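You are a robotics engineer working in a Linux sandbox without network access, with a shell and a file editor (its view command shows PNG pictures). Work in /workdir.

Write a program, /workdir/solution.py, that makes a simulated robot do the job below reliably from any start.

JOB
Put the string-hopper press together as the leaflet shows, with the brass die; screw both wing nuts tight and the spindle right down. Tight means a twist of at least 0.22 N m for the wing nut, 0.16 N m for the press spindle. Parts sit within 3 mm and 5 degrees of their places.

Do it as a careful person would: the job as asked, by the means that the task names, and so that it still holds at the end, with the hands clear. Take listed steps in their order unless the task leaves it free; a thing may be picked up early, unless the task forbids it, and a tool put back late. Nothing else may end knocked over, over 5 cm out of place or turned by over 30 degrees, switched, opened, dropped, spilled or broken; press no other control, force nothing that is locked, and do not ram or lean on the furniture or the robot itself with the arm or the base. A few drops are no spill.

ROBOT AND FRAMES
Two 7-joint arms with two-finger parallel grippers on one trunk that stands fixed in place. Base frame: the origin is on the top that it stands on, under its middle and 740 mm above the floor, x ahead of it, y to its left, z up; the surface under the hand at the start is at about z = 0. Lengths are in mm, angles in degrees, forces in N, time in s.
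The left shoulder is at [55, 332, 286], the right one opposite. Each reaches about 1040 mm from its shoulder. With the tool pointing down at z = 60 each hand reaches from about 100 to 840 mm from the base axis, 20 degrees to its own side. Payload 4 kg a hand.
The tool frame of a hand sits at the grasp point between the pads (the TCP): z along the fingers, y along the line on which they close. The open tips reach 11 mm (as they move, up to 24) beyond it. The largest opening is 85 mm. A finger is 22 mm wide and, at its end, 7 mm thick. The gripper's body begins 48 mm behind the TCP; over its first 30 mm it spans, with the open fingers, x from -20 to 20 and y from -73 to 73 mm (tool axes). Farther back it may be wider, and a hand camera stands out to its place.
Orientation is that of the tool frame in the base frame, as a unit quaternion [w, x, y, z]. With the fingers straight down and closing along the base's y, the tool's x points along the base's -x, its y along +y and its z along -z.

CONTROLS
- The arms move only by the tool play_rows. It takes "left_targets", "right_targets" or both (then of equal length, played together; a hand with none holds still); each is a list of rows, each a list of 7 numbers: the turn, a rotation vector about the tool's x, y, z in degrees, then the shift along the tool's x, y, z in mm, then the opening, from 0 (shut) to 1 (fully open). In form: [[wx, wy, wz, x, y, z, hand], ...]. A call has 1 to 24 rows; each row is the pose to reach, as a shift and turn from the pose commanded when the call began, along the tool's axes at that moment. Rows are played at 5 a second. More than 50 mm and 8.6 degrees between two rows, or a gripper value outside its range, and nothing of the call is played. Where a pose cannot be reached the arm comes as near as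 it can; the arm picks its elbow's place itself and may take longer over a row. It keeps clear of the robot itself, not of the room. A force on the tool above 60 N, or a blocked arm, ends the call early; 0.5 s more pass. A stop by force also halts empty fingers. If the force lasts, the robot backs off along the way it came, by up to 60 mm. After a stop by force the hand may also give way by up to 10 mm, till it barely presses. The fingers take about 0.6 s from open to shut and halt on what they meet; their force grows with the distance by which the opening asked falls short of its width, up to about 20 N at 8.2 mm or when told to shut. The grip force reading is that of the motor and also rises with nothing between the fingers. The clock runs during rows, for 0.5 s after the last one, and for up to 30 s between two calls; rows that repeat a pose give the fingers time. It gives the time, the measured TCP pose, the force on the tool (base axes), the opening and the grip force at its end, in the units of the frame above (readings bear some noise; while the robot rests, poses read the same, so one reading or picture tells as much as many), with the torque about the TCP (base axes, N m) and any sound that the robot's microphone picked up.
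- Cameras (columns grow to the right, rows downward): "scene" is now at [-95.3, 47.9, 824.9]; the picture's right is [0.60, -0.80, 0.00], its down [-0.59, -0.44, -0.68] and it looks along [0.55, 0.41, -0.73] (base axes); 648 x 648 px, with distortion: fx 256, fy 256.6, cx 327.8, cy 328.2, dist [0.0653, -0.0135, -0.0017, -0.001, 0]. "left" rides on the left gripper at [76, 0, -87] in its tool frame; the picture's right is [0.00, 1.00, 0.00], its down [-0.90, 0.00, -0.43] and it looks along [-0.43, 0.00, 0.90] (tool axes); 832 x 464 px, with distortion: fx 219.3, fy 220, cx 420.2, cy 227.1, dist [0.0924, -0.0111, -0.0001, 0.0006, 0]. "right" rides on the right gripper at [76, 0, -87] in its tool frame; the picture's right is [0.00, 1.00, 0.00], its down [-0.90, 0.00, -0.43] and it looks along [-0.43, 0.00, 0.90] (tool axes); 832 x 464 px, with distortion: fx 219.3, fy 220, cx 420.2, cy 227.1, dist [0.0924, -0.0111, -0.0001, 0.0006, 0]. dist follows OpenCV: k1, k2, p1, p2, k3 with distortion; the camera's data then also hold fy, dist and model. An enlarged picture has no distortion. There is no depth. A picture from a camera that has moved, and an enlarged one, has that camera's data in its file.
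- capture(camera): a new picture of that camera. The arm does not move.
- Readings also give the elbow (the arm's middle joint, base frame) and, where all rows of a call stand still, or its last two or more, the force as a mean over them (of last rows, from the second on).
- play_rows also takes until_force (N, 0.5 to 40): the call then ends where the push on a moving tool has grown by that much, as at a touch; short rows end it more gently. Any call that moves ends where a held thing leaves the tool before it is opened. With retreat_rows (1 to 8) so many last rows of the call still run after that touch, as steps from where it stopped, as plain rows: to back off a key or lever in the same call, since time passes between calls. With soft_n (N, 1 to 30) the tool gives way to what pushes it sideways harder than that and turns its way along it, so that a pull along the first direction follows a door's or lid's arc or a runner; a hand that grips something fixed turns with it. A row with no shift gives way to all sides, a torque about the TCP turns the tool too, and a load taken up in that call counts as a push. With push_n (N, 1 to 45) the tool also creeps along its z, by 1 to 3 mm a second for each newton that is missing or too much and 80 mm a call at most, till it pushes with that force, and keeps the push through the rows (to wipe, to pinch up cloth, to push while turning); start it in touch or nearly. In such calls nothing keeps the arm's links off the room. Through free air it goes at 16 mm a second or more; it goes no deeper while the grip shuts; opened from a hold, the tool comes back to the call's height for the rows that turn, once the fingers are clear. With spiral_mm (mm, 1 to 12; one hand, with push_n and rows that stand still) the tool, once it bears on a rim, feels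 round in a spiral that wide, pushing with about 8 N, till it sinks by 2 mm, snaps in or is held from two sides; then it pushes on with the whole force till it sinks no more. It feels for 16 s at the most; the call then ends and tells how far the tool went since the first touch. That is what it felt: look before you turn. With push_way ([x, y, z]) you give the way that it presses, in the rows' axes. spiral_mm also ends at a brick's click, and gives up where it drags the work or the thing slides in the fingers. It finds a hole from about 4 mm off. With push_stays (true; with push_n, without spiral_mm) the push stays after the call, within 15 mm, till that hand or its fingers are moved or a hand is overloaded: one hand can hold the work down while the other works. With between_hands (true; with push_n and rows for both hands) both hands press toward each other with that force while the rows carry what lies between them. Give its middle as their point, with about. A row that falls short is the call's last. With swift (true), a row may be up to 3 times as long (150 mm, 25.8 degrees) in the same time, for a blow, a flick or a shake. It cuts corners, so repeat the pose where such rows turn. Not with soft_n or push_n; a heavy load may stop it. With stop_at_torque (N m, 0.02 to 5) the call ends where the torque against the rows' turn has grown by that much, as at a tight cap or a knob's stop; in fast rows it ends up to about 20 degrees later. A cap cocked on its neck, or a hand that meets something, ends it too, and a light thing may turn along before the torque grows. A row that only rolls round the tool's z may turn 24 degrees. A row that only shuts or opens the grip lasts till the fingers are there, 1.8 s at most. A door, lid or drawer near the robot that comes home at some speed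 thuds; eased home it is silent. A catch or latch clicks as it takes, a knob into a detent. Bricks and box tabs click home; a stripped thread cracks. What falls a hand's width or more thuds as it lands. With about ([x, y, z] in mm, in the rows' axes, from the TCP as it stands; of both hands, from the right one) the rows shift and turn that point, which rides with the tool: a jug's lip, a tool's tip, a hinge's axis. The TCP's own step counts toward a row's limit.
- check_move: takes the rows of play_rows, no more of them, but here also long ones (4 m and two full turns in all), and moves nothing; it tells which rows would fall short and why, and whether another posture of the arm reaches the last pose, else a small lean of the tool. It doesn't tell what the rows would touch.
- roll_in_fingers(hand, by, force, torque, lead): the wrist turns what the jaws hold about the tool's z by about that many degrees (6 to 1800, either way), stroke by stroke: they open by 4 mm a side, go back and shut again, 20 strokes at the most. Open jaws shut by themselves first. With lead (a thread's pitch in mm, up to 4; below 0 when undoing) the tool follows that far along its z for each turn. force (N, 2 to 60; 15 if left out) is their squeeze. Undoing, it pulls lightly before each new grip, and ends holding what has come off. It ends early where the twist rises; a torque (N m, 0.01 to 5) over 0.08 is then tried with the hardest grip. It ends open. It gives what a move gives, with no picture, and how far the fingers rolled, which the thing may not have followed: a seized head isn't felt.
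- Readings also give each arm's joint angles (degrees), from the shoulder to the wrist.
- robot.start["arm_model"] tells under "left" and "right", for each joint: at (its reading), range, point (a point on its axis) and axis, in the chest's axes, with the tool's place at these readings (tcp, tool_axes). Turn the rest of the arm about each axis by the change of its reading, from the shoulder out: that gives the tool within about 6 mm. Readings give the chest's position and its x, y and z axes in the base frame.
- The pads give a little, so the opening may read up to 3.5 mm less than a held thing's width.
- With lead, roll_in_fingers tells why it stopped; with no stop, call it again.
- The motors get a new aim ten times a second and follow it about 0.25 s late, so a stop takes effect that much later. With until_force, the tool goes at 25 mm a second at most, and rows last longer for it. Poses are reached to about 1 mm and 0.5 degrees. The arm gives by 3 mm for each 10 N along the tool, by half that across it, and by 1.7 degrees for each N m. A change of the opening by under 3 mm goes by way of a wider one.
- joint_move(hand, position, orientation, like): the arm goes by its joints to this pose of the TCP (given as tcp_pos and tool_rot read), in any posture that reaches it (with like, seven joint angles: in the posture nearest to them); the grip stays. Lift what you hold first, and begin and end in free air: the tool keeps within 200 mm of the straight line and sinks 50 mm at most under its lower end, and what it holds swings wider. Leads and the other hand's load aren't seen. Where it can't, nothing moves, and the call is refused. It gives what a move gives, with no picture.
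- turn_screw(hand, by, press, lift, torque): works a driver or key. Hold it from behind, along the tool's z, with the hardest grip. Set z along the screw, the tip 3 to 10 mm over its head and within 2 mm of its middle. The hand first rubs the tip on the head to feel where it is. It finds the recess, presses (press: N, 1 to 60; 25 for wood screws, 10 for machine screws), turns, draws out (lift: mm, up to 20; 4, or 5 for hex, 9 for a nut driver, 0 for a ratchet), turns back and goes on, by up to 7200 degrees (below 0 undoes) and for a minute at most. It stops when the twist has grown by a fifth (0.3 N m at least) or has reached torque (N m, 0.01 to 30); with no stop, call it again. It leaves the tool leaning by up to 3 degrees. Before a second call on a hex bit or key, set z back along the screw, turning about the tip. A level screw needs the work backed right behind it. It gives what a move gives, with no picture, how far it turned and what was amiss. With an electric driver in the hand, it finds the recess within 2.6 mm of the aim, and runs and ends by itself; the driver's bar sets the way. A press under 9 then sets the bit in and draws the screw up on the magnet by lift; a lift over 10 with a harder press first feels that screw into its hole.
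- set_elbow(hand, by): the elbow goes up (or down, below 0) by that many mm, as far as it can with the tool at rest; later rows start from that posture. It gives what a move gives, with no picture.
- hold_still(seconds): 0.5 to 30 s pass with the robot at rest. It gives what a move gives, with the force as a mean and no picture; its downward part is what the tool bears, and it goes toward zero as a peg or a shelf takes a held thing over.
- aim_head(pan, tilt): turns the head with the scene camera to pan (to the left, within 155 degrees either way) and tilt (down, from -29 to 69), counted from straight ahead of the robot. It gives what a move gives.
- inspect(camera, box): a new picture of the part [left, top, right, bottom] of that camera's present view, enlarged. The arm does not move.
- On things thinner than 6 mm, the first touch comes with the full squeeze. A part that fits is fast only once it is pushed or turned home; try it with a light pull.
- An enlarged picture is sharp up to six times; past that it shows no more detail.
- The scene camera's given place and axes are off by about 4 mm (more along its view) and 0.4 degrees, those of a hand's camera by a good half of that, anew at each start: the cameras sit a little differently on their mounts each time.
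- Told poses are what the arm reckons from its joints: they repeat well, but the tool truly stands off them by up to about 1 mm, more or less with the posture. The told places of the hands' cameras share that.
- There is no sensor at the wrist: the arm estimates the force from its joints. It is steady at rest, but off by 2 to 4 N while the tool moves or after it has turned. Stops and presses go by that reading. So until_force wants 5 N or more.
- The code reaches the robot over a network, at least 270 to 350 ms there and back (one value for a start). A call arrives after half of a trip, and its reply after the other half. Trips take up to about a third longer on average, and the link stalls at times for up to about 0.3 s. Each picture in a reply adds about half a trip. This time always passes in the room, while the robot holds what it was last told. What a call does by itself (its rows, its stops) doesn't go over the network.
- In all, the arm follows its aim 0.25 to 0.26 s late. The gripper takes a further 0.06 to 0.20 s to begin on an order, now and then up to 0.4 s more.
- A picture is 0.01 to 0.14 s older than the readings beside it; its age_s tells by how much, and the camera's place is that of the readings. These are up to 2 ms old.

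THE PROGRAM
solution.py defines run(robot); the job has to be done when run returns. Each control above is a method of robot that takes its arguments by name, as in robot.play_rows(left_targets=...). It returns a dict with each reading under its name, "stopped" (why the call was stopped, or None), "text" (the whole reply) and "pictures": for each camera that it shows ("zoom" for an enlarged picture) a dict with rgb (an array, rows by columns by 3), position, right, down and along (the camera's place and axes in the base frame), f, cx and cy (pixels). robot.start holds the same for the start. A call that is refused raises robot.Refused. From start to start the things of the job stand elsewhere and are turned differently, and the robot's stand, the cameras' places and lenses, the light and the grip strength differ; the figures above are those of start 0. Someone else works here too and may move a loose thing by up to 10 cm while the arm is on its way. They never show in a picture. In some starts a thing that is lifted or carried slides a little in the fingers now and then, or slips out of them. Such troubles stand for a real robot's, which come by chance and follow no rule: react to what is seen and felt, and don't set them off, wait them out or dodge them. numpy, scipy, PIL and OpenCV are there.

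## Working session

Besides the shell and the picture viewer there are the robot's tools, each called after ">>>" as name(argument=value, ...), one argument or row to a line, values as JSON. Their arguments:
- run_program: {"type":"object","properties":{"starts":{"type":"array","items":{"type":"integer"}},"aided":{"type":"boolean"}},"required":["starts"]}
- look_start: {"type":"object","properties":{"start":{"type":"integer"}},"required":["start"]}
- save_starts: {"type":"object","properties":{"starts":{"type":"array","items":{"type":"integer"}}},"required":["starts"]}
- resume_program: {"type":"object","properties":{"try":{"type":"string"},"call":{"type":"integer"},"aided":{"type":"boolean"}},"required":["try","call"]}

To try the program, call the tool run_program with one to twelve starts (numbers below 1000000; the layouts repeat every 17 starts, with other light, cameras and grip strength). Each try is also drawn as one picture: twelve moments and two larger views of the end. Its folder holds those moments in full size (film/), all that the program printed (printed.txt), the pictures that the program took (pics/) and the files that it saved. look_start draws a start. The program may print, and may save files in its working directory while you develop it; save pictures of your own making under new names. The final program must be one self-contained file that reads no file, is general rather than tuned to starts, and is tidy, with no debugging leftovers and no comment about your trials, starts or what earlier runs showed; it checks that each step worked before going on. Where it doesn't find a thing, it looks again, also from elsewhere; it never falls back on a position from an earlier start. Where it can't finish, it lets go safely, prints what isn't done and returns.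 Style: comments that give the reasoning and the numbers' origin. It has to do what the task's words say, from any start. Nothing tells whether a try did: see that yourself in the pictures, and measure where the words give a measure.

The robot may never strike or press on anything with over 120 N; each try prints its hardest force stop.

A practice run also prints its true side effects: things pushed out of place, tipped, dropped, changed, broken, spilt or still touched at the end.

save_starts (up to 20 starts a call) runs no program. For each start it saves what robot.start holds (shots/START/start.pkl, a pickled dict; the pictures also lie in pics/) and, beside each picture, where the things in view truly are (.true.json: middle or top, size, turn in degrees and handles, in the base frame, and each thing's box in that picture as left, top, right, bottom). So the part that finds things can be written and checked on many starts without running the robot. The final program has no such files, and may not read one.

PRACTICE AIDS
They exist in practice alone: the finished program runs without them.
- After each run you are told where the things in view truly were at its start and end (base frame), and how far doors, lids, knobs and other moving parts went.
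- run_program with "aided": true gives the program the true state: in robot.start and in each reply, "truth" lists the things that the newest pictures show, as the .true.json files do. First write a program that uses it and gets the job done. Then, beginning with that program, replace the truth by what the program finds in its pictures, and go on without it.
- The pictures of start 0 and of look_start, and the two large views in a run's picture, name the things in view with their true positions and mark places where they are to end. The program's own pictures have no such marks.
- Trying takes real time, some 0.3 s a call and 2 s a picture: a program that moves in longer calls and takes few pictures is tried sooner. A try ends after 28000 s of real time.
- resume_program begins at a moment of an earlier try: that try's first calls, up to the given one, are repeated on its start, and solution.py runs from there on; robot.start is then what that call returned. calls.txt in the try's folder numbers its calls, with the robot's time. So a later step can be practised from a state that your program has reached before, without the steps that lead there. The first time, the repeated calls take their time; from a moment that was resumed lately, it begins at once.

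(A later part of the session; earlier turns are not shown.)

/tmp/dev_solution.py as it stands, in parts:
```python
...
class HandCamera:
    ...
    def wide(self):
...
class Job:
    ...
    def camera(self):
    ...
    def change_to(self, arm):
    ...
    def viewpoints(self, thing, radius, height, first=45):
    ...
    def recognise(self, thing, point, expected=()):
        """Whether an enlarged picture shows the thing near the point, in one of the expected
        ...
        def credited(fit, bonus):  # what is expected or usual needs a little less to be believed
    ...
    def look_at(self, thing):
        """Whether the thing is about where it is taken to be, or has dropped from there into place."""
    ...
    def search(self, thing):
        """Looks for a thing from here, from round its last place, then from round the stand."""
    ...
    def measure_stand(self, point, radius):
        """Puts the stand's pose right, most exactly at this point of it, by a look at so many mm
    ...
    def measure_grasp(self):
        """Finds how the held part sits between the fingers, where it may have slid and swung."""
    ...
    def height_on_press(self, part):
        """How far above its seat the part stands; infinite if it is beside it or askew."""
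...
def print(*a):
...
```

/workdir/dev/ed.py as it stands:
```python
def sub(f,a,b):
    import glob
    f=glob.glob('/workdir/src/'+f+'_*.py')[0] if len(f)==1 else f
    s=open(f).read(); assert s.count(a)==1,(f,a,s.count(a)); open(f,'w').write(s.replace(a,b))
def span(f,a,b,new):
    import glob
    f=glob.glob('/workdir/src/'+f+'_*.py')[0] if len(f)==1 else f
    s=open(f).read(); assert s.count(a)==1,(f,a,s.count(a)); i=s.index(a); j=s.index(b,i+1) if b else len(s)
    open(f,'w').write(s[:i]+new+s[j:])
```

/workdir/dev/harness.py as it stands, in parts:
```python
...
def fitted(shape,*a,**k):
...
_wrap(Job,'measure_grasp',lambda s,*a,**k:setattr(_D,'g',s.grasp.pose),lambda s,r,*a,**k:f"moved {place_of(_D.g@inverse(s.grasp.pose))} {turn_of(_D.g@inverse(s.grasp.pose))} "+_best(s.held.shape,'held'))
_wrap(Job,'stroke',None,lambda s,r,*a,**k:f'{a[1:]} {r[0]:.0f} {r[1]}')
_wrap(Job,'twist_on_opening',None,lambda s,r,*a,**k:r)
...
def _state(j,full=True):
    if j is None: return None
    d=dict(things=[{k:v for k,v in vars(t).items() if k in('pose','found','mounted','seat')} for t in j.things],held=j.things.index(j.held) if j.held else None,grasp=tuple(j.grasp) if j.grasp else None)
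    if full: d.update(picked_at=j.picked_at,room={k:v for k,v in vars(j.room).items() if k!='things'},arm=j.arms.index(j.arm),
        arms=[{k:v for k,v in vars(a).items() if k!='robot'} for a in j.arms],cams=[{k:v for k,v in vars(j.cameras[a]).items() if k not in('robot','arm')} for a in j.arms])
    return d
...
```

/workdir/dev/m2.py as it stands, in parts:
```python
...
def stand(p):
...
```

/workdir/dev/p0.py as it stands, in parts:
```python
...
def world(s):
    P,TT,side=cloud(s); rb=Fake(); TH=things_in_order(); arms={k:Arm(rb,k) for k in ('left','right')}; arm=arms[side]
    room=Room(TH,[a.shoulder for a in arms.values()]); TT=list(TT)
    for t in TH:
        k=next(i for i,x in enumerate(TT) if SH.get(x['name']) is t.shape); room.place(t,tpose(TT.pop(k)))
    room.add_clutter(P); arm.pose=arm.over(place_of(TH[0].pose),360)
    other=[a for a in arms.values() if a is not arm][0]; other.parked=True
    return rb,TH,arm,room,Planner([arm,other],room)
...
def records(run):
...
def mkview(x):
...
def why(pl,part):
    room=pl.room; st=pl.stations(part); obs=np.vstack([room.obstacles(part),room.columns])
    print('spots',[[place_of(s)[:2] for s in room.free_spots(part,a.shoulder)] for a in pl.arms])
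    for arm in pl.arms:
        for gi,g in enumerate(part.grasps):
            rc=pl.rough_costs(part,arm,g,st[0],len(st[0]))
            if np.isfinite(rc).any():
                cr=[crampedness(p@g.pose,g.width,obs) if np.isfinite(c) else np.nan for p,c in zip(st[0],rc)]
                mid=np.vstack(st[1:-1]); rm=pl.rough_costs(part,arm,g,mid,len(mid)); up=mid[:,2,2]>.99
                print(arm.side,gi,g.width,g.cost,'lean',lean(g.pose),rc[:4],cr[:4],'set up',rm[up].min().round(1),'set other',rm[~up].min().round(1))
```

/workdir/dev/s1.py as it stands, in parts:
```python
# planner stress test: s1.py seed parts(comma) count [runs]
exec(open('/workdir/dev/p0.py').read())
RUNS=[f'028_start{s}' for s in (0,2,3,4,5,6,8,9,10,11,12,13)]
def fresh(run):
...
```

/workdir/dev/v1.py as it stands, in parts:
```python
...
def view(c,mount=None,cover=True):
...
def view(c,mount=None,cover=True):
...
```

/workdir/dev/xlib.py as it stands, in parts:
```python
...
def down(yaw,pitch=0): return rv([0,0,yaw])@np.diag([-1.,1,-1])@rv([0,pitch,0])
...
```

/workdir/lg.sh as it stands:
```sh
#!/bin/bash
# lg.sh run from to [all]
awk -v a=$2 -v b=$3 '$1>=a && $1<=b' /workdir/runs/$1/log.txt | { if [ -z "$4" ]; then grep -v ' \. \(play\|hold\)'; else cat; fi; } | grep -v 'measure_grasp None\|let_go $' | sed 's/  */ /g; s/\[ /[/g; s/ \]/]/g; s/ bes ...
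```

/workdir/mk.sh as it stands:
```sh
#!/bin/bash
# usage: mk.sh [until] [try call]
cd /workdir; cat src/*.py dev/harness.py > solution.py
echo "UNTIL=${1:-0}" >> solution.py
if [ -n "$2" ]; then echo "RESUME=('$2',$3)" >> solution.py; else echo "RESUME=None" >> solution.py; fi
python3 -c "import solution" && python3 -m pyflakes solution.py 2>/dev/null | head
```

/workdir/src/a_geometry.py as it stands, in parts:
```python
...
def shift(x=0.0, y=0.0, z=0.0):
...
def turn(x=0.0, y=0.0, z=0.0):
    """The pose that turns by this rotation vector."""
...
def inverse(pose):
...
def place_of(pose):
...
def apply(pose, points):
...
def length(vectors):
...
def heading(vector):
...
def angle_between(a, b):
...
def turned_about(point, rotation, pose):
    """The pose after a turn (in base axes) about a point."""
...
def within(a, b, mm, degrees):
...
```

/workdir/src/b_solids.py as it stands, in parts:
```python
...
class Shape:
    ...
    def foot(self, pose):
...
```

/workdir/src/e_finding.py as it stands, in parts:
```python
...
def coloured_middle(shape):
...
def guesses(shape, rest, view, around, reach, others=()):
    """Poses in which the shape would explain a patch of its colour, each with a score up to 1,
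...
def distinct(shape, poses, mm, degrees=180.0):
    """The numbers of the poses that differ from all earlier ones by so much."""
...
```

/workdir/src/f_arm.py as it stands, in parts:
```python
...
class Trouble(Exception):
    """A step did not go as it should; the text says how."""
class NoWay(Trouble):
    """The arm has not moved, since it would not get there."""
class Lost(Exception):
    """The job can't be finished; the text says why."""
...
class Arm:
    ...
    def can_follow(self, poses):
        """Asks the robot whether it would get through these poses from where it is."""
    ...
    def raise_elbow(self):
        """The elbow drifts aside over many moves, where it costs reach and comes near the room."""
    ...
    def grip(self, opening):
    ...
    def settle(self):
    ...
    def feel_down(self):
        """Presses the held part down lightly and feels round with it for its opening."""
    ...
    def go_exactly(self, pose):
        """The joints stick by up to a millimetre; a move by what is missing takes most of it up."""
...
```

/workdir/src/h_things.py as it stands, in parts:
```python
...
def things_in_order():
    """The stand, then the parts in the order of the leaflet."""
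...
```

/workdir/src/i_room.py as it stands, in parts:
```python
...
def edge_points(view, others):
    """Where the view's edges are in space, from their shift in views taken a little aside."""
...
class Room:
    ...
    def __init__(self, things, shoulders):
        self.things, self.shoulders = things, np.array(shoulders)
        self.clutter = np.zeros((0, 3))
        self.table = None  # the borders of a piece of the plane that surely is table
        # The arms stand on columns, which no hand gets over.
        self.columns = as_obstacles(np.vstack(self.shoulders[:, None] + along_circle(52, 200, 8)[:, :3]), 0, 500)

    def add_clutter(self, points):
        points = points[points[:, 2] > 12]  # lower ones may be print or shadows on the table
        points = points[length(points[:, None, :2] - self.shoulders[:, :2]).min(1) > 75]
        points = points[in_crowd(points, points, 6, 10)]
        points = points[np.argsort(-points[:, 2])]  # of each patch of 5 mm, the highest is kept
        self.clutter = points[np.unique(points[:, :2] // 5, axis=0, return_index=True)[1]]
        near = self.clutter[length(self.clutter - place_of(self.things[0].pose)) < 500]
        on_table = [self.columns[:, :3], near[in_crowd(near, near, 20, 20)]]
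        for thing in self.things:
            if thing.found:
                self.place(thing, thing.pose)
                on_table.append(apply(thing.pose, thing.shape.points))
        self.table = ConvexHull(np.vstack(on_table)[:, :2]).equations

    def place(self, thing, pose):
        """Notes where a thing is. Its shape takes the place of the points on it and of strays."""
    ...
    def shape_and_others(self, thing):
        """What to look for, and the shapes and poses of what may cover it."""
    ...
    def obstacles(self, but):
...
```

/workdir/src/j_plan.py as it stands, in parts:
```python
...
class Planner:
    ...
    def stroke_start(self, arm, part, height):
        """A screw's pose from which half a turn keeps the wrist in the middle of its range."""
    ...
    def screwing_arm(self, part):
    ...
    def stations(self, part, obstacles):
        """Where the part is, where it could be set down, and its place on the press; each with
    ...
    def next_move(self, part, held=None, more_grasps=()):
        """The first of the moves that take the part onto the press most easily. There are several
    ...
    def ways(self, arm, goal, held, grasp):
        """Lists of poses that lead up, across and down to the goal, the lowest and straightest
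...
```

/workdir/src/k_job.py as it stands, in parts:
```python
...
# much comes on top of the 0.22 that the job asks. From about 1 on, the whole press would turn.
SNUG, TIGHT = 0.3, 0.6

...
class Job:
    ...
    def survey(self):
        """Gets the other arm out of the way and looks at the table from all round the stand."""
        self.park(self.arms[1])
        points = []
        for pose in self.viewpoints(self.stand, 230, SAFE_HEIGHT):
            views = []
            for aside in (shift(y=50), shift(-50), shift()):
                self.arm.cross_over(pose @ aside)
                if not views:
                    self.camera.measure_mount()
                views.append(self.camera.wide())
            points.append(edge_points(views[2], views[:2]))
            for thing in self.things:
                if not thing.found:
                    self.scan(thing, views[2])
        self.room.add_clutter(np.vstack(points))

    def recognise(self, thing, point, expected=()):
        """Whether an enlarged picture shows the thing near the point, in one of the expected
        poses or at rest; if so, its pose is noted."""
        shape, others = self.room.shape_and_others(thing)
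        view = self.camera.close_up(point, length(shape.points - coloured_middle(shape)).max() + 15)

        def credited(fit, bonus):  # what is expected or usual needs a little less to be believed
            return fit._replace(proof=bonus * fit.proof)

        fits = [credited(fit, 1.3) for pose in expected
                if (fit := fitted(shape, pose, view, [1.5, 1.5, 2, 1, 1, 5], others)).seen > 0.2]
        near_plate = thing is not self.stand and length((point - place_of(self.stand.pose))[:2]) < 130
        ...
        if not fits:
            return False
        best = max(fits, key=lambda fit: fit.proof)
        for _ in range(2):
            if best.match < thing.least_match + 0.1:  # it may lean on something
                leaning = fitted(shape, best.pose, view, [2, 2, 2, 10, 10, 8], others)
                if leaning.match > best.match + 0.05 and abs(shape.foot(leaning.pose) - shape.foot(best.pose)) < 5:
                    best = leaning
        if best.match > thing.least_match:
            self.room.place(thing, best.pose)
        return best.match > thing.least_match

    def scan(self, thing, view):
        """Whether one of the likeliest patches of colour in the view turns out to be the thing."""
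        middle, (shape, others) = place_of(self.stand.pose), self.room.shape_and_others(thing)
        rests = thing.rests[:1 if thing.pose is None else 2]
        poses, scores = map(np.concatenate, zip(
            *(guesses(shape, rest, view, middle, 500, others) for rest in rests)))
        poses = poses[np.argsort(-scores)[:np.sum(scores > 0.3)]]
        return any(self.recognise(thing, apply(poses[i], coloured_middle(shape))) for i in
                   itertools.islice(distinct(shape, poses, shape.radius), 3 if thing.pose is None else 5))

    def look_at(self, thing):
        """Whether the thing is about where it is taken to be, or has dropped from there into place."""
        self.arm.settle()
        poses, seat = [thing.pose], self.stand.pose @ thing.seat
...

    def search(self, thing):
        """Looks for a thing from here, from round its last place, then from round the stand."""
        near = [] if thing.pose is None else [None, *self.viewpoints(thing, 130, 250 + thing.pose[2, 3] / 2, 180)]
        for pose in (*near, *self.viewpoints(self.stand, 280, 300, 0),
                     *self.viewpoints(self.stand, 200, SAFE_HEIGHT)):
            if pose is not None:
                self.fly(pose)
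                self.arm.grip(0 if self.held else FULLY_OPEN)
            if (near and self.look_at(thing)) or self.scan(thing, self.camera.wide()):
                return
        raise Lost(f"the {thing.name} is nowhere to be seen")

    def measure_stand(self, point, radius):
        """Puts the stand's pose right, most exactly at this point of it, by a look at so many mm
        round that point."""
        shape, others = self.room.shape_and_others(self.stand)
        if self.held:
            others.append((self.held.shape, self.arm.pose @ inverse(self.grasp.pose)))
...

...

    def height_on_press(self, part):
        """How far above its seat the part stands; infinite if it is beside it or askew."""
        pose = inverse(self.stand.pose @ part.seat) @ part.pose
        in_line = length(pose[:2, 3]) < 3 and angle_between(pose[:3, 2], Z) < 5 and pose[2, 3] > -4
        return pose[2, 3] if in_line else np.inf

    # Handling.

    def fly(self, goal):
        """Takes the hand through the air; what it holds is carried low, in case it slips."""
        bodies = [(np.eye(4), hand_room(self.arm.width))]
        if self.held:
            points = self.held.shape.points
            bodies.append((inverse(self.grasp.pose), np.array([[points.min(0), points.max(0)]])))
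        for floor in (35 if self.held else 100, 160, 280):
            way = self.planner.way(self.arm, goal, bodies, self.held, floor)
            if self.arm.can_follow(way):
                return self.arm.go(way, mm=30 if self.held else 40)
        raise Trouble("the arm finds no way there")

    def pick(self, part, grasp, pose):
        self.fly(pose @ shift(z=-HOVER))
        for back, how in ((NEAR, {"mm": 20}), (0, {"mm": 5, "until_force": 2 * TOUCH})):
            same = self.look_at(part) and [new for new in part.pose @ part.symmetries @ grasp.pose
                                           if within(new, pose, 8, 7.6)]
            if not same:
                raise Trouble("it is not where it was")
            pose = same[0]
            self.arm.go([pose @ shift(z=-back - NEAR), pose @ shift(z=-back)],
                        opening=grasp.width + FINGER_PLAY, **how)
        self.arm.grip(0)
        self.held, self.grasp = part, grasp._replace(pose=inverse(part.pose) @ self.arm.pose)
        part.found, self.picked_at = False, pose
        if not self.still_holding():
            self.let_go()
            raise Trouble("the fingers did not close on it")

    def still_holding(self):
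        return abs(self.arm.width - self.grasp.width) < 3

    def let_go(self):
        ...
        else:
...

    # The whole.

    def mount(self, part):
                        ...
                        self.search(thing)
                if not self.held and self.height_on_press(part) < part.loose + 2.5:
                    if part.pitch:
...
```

```bash
cd /workdir; ./lg.sh 028_start11 14 16; ./lg.sh 028_start11 58 75;  python3 dev/ov.py 3 420 028_start11:15 026_start4:16 026_start3:17
```

```text
 14 22.6 recognise -> stand True [398.2 498.7 -0.2] h59.3 l0.2 m0.56 s0.84 p635 n3 | true [398. 497. 97.] y59.0 t0 err [-0. 1.3 -0.2]
 15 22.6 recognise -> brass die True [760.6 0.7 17.4] h179.6 l166.8 m0.77 s1.00 p187 n10 | true [335. 708. 8.] y60.0 t0 err [424.3 -708.6 1.7]
 16 22.6 recognise -> barrel False [733.5 54.7 -0.2] h-1.0 l14.0 m0.60 s1.00 p189 n11 | true [430. 744. 28.] y134.0 t0 err [306.8 -683.5 -1.]
 59 87.1 next_move -> left w58 c0.0 [754. -2.8 24.9] h33.8 l132.8 => [530. 671.9 37.9] h-30.0 l150.0 False
 59 87.1 pick brass die w58 [754. -2.8 24.9] h33.8 l132.8
 64 101.3 recognise -> brass die False [755.9 4.2 16.4] h-179.9 l168.3 m0.09 s1.00 p-76 n3 | true [335. 708. 8.] y60.0 t0 err [419.8 -705.1 0.5]
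 64 101.3 PRINT brass die: it is not where it was; trying again
 64 101.3 recover 
 66 104.8 search brass die
 68 106.2 recognise -> brass die False [763. 4.9 18.6] h177.0 l149.5 m0.10 s1.00 p-54 n3 | true [335. 708. 8.] y60.0 t0 err [425.7 -706.4 3.7]
 74 114.9 recognise -> brass die False [761.5 0.3 17.6] h179.4 l166.7 m0.02 s0.55 p-58 n3 | true [335. 708. 8.] y60.0 t0 err [425.1 -709. 1.9]
```

View /workdir/pics/m.png

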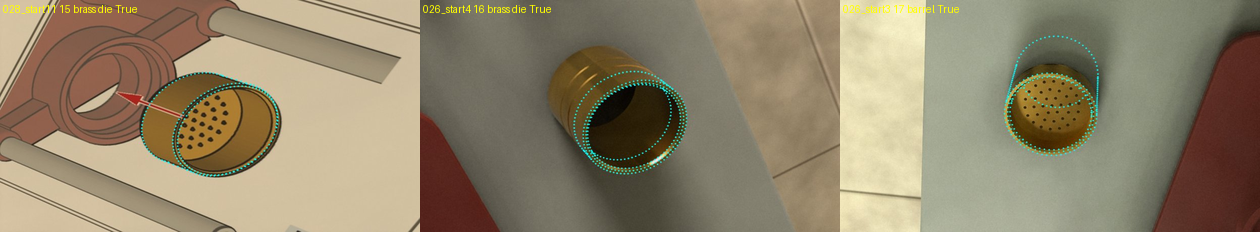

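```bash
cd /workdir; cat > /tmp/t1.py <<'EOF'
exec(open('/workdir/dev/p0.py').read())
for s in (11,3,4,13):
    run=f'028_start{s}'; V=[]
    for x in records(run):
        if x[0]=='state': TH=x[2]['things']; break
        if x[0]=='view' and 'dist' in x[2]: V.append(mkview(x))
    cloud=np.zeros((0,3)); things=things_in_order()
    for k in range(4):
        vs=V[3*k:3*k+3]; cloud=np.vstack([cloud,edge_points(vs[2],vs[:2])]); v=vs[2]
        def count(point,r):
            ray=point-v.eye; share=(cloud-v.eye)@ray/(ray@ray)
            return int(np.sum((length(cloud-v.eye-share[:,None]*ray)<0.7*r*share)&(share<0.7)))
        out=[]
        for t,d in zip(things[1:],TH[1:]):
            poses,scores=guesses(t.shape,t.rests[0],v,place_of(TH[0]['pose']),500)
            poses=poses[scores>0.3]
            for i in itertools.islice(distinct(t.shape,poses,t.shape.radius),3):
                p=apply(poses[i],coloured_middle(t.shape)); c=count(p,t.shape.radius)
                true=any(length((p-apply(e['pose'],coloured_middle(u.shape)))[:2])<25 for u,e in zip(things,TH) if e['pose'] is not None and u.shape is t.shape)
                if c: out.append(f"{t.name[:5]}{'*' if true else ''}{p[:2].round().astype(int)}:{c}")
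        print(s,k,len(cloud),' '.join(out))
EOF
python3 /tmp/t1.py
```

```text
11 0 9665 brass*[763  -1]:90 barre[750  33]:157 bridg[709  72]:518 bridg[355 426]:29
11 1 20179 pisto[ 60 131]:2 bridg*[466 375]:20
11 2 31222 brass[430 751]:19 barre*[432 743]:16 bridg[348 530]:42
11 3 41754 pisto[623 242]:244 bridg[459 264]:17 bridg[621 286]:982 wing [644 266]:127 wing [644 266]:127
3 0 8940 bridg[824  83]:378
3 1 19103 barre[93 92]:1
3 2 30265 pisto*[461 693]:15
3 3 40472 brass[616 128]:146 barre[622 141]:252 bridg[677 260]:872
4 0 9023 bridg[ 177 -200]:7
4 1 15113 bridg[ 295 -208]:29
4 2 26413 
4 3 34755 
13 0 9282 bridg[853 134]:345 bridg[750  61]:376
13 1 19477 
13 2 30348 
13 3 41172 brass[661 203]:143 barre[661 207]:233 bridg[676 282]:783
```

```bash
cd /workdir; cat > /tmp/e2.py <<'EOF'
import sys; sys.path.insert(0,'/workdir/dev')
from ed import *
sub('i','''        self.clutter = np.zeros((0, 3))
''','''        self.cloud = np.zeros((0, 3))  # all points that were seen
        self.clutter = np.zeros((0, 3))  # those that stand for things to keep clear of
''')
sub('i','''    def add_clutter(self, points):
        points = points[points[:, 2] > 12]  # lower''','''    def screens(self, eye, point, radius):
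        """Whether what the eye sees toward a thing at the point is really much nearer, as are the
        leaflet's small drawings of the parts. False matches put up to 30 points in the way."""
        ray = point - eye
        share = (self.cloud - eye) @ ray / (ray @ ray)
        aside = length(self.cloud - eye - share[:, None] * ray)
        return np.sum((aside < 0.7 * radius * share) & (share < 0.7)) > 50

    def sift_cloud(self):
        points = self.cloud[self.cloud[:, 2] > 12]  # lower''')
sub('k','SNUG, TIGHT = 0.3, 0.6','SNUG, TIGHT = 0.4, 0.6')
sub('k','''        points = []
        for pose in self.viewpoints(self.stand, 230''','''        for pose in self.viewpoints(self.stand, 230''')
sub('k','''            points.append(edge_points(views[2], views[:2]))
''','''            self.room.cloud = np.vstack([self.room.cloud, edge_points(views[2], views[:2])])
''')
sub('k','self.room.add_clutter(np.vstack(points))','self.room.sift_cloud()')
span('k','        for _ in range(2):\n            if best.match','    def look_at','''        for _ in range(2):
            if best.match < thing.least_match + 0.1:  # it may lean on something
                leaning = fitted(shape, best.pose, view, [2, 2, 2, 10, 10, 8], others)
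                if leaning.match > best.match + 0.05 and abs(shape.foot(leaning.pose) - shape.foot(best.pose)) < 5:
                    best = credited(leaning, 1.15)
        if best.match < thing.least_match or best.proof < 1.2 * shape.radius:
            return False
        self.room.place(thing, best.pose)
        return True

    def scan(self, thing, view):
        """Whether one of the likeliest patches of colour in the view turns out to be the thing."""
        middle, (shape, others) = place_of(self.stand.pose), self.room.shape_and_others(thing)
        rests = thing.rests[:1 if thing.pose is None else 2]
        poses, scores = map(np.concatenate, zip(
            *(guesses(shape, rest, view, middle, 500, others) for rest in rests)))
        poses = poses[np.argsort(-scores)[:np.sum(scores > 0.3)]]
        points = (apply(poses[i], coloured_middle(shape)) for i in distinct(shape, poses, shape.radius))
        points = (point for point in points if not self.room.screens(view.eye, point, min(shape.radius, 40)))
        return any(self.recognise(thing, point) for point in itertools.islice(points, 3 if thing.pose is None else 5))

''')
span('k','    def search(self, thing):','    def measure_stand','''    def search(self, thing):
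        """Looks for a thing from here, from round its last place, from round the stand, and then
        with the other hand's camera."""
        for arm in sorted(self.arms, key=lambda arm: arm is not self.arm)[:1 if self.held else 2]:
            self.change_to(arm)
            near = [] if thing.pose is None else [None, *self.viewpoints(thing, 130, 250 + thing.pose[2, 3] / 2, 180)]
            for pose in (*near, *self.viewpoints(self.stand, 280, 300, 0),
                         *self.viewpoints(self.stand, 200, SAFE_HEIGHT)):
                with suppress(NoWay):
                    if pose is not None:
                        self.fly(pose)
                        self.arm.grip(0 if self.held else FULLY_OPEN)
                    if (near and self.look_at(thing)) or self.scan(thing, self.camera.wide()):
                        return
        raise Lost(f"the {thing.name} is nowhere to be seen")

''')
span('k','    def height_on_press(self, part):','    # The whole.','''    def height_on_press(self, part):
        """How far above its seat the part is seen to stand; infinite if it is beside it or askew."""
        pose = inverse(self.stand.pose @ part.seat) @ part.pose
        slack = 15 if part.turned else 5  # mm and degrees; what is on its thread can only seem off
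        in_line = max(length(apply(pose, part.shape.middle)[:2]), angle_between(pose[:3, 2], Z), -pose[2, 3]) < slack
        return pose[2, 3] if in_line else np.inf

    # Handling.

    def fly(self, goal):
        """Takes the hand through the air to the goal."""
        self.arm.raise_elbow()
        for way in self.planner.ways(self.arm, goal, self.held, self.grasp):
            if self.arm.can_follow(way):
                return self.arm.go(way, mm=30 if self.held else 40)
        raise NoWay("the arm finds no way there")

    def fly_before(self, pose, stop):
        """Flies to a stop before a planned pose, which is not planned again if there is no way."""
        try:
            self.fly(stop)
        except NoWay:
            self.arm.refused.append(pose)
            raise

    def pick(self, part, grasp, pose):
        self.fly_before(pose, pose @ shift(z=-HOVER))
        for back, how in ((NEAR, {"mm": 20}), (0, {"mm": 5, "until_force": 2 * TOUCH})):
            same = self.look_at(part) and [new for new in part.pose @ part.symmetries @ grasp.pose
                                           if within(new, pose, 8, 7.6)]
            if not same:
                raise Trouble("it is not where it was")
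            pose = same[0]
            self.arm.go([pose @ shift(z=-back - NEAR), pose @ shift(z=-back)],
                        opening=self.planner.opening(part, pose, grasp.width), **how)
        self.arm.grip(0)
        self.held, self.grasp = part, grasp._replace(pose=inverse(part.pose) @ self.arm.pose)
        part.found, self.picked_at = False, pose
        if grasp.cost == MAKESHIFT and self.arm.width > 3.5:
            self.grasp = self.grasp._replace(width=self.arm.width)
        if not self.still_holding():
            self.let_go()
            raise Trouble("the fingers did not close on it")

    def still_holding(self):
        return abs(self.arm.width - self.grasp.width) < 3

    def let_go(self):
        part, self.held = self.held, None
        part.pose = self.arm.pose @ inverse(self.grasp.pose)
        self.arm.grip(self.planner.opening(part, self.arm.pose, max(self.grasp.width, self.arm.width)))
        self.arm.go([self.arm.pose @ shift(z=-NEAR)], mm=15)

    def lower(self, pose):
        """Goes down toward the pose until the held part touches."""
        stopped = self.arm.move([pose], mm=2.5, until_force=TOUCH)
        if not self.still_holding():
            raise Trouble(stopped or "it slipped out")

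    def put(self, part):
        """Takes the held part to the press, or to the table if this grasp doesn't get it there."""
        move = self.planner.next_move(part, (self.arm, self.grasp))
        if move.to_press:
            self.insert(part, inverse(self.stand.pose) @ move.goal @ inverse(self.grasp.pose))
        else:
            self.set_down(move.goal)

    def set_down(self, pose):
        self.fly_before(pose, shift(z=20) @ pose)
        self.lower(shift(z=-6) @ pose)
        self.let_go()

    def insert(self, part, goal):
        """Leads the held part to the goal, a pose in the stand's frame."""
        end = goal[2, 3] - part.seat[2, 3]

        def tool_at(height):
            return self.stand.pose @ shift(z=height - end) @ goal @ self.grasp.pose

        def held_up():
            return self.arm.pose[2, 3] > tool_at(end + 3)[2, 3]

        # The part and its place are seen from the same pose, so that errors of the camera cancel.
        self.fly_before(tool_at(end), tool_at(part.entry + 25))
        self.arm.settle()
        self.measure_grasp()
        self.measure_stand(apply(part.seat, part.entry * Z), part.shape.radius + 25)
        self.arm.go_exactly(tool_at(part.entry + 4))
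        self.lower(tool_at(end if end > part.loose + 1 else end - 4))
        if held_up() and part.shape is not NUT:  # a nut hardly sinks onto its stud
            self.arm.feel_down()
        if held_up():
            raise Trouble("it met something on its way in")
        if part.shape is NUT:
            self.start_thread(part)
        self.let_go()

    # Screwing.

    def stroke(self, part, grasp, angle, torque=SNUG, degrees=8):
        """Turns the part in the fingers clockwise and follows its thread down. Returns how far,
        and whether the torque was reached."""
        start = self.arm.aim
        axis = place_of(start @ inverse(grasp.pose))
        poses = [turned_about(axis, shift(z=-part.pitch * a / 360) @ turn(z=-a), start)
                 for a in np.linspace(0, angle, 2 + int(angle / degrees))[1:]]
        stopped = self.arm.move(poses, degrees=degrees, stop_at_torque=torque)
        if stopped and "torque" not in stopped:
            raise Trouble(stopped)
        return (heading(start[:, 0]) - heading(self.arm.pose[:, 0]) + 90) % 360 - 90, bool(stopped)

    def start_thread(self, nut):
        """Gives the held nut half a turn and tries with a light pull whether it has caught."""
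        turned, _ = self.stroke(nut, self.grasp, 180)
        if not self.arm.move([shift(z=6) @ self.arm.aim], mm=1, until_force=TOUCH):
            raise Trouble("its thread did not catch")
        nut.turned = turned

    def screw_down(self, part):
        """Turns a part that stands on its thread, half a turn to each new grip, until it is tight."""
        grasp, opening, clear = part.grasps[0], 54.0, shift(z=24)  # free of wings and of the handle

        def reckoned_height():
            return max(0, part.loose - part.pitch * part.turned / 360)

        def seen_height():
            self.arm.settle()
            self.measure_stand(apply(part.seat, part.entry * Z), 70)
            return self.height_on_press(part) if self.look_at(part) else np.inf

        def tool_at(angle):
            return self.planner.stroke_start(self.arm, part, reckoned_height()) @ turn(z=-angle) @ grasp.pose

        at, snug = 180, False
        self.change_to(self.planner.screwing_arm(part))
        self.fly(shift(z=NEAR) @ tool_at(at))
        self.arm.grip(opening)
        if seen_height() > part.loose + SEEN_TOO_HIGH:
            raise Trouble("it does not stand on its thread")
        angle = heading(tool_at(0)[:, 0]) - heading(part.pose[:, 0])
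        for _ in range(50):  # it takes about 13 full strokes
            back = 45 if snug else 12
            angle = (angle + back) % 180 - back  # the part is the same after half a turn
            self.arm.go([*(clear @ tool_at(a) for a in np.linspace(at, angle, 3)), tool_at(angle)],
                        mm=15, degrees=12)
            self.arm.grip(0)
            if self.arm.width < grasp.width - 3:
                raise Trouble("the fingers did not close on it")
            # The fresh grip after a stroke that ended snug tries, slowly, for the full torque.
            turned, stopped = (self.stroke(part, grasp, 50, TIGHT, 3) if snug
                               else self.stroke(part, grasp, max(180 - angle, 30)))
            at = angle = angle + turned
            part.turned += turned
            self.arm.grip(opening)
            if snug and stopped:
                break
            snug = stopped
        else:
            raise Lost(f"the {part.name} does not get tight")
        self.arm.go([shift(z=NEAR) @ self.arm.pose], mm=15)
        part.pose = self.stand.pose @ part.seat
        if reckoned_height() > 2 and seen_height() > 2.5:
            raise Trouble("it is stuck before it is down")

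''')
sub('k','''SNUG, TIGHT = 0.4, 0.6
''','''SNUG, TIGHT = 0.4, 0.6
SEEN_TOO_HIGH = 4.5  # pictures tell a height within 3 mm; a part caught on a rim is 6 or more up
''')
sub('k','self.height_on_press(part) < part.loose + 2.5:','self.height_on_press(part) < part.loose + SEEN_TOO_HIGH:')
sub('/workdir/dev/p0.py','room.add_clutter(P)','room.cloud=P; room.sift_cloud()')
sub('/workdir/dev/p0.py','st=pl.stations(part);','st=pl.stations(part,pl.obstacles(part));')
sub('/workdir/dev/harness.py',"if k in('pose','found','mounted','seat')","if k in('pose','found','mounted','seat','turned')")
sub('/workdir/dev/harness.py',"f'{a[1:]} {r[0]:.0f} {r[1]}'","f'{a[2]:.0f} {a[3:]} {r[0]:.0f} {r[1]} total {a[0].turned:.0f}'")
EOF
python3 /tmp/e2.py; ./mk.sh; (time python3 dev/s1.py 0 4 3) 2>&1 & (time python3 dev/s1.py 0 7 3) 2>&1; wait
```

```text
spindle 1 of 36 bad, 35 direct, 1.3s 9/0:moved

real	0m49.934s
user	0m49.423s
sys	0m0.192s
bridge 0 of 36 bad, 17 direct, 1.7s 

real	1m2.378s
user	1m1.921s
sys	0m0.124s
```

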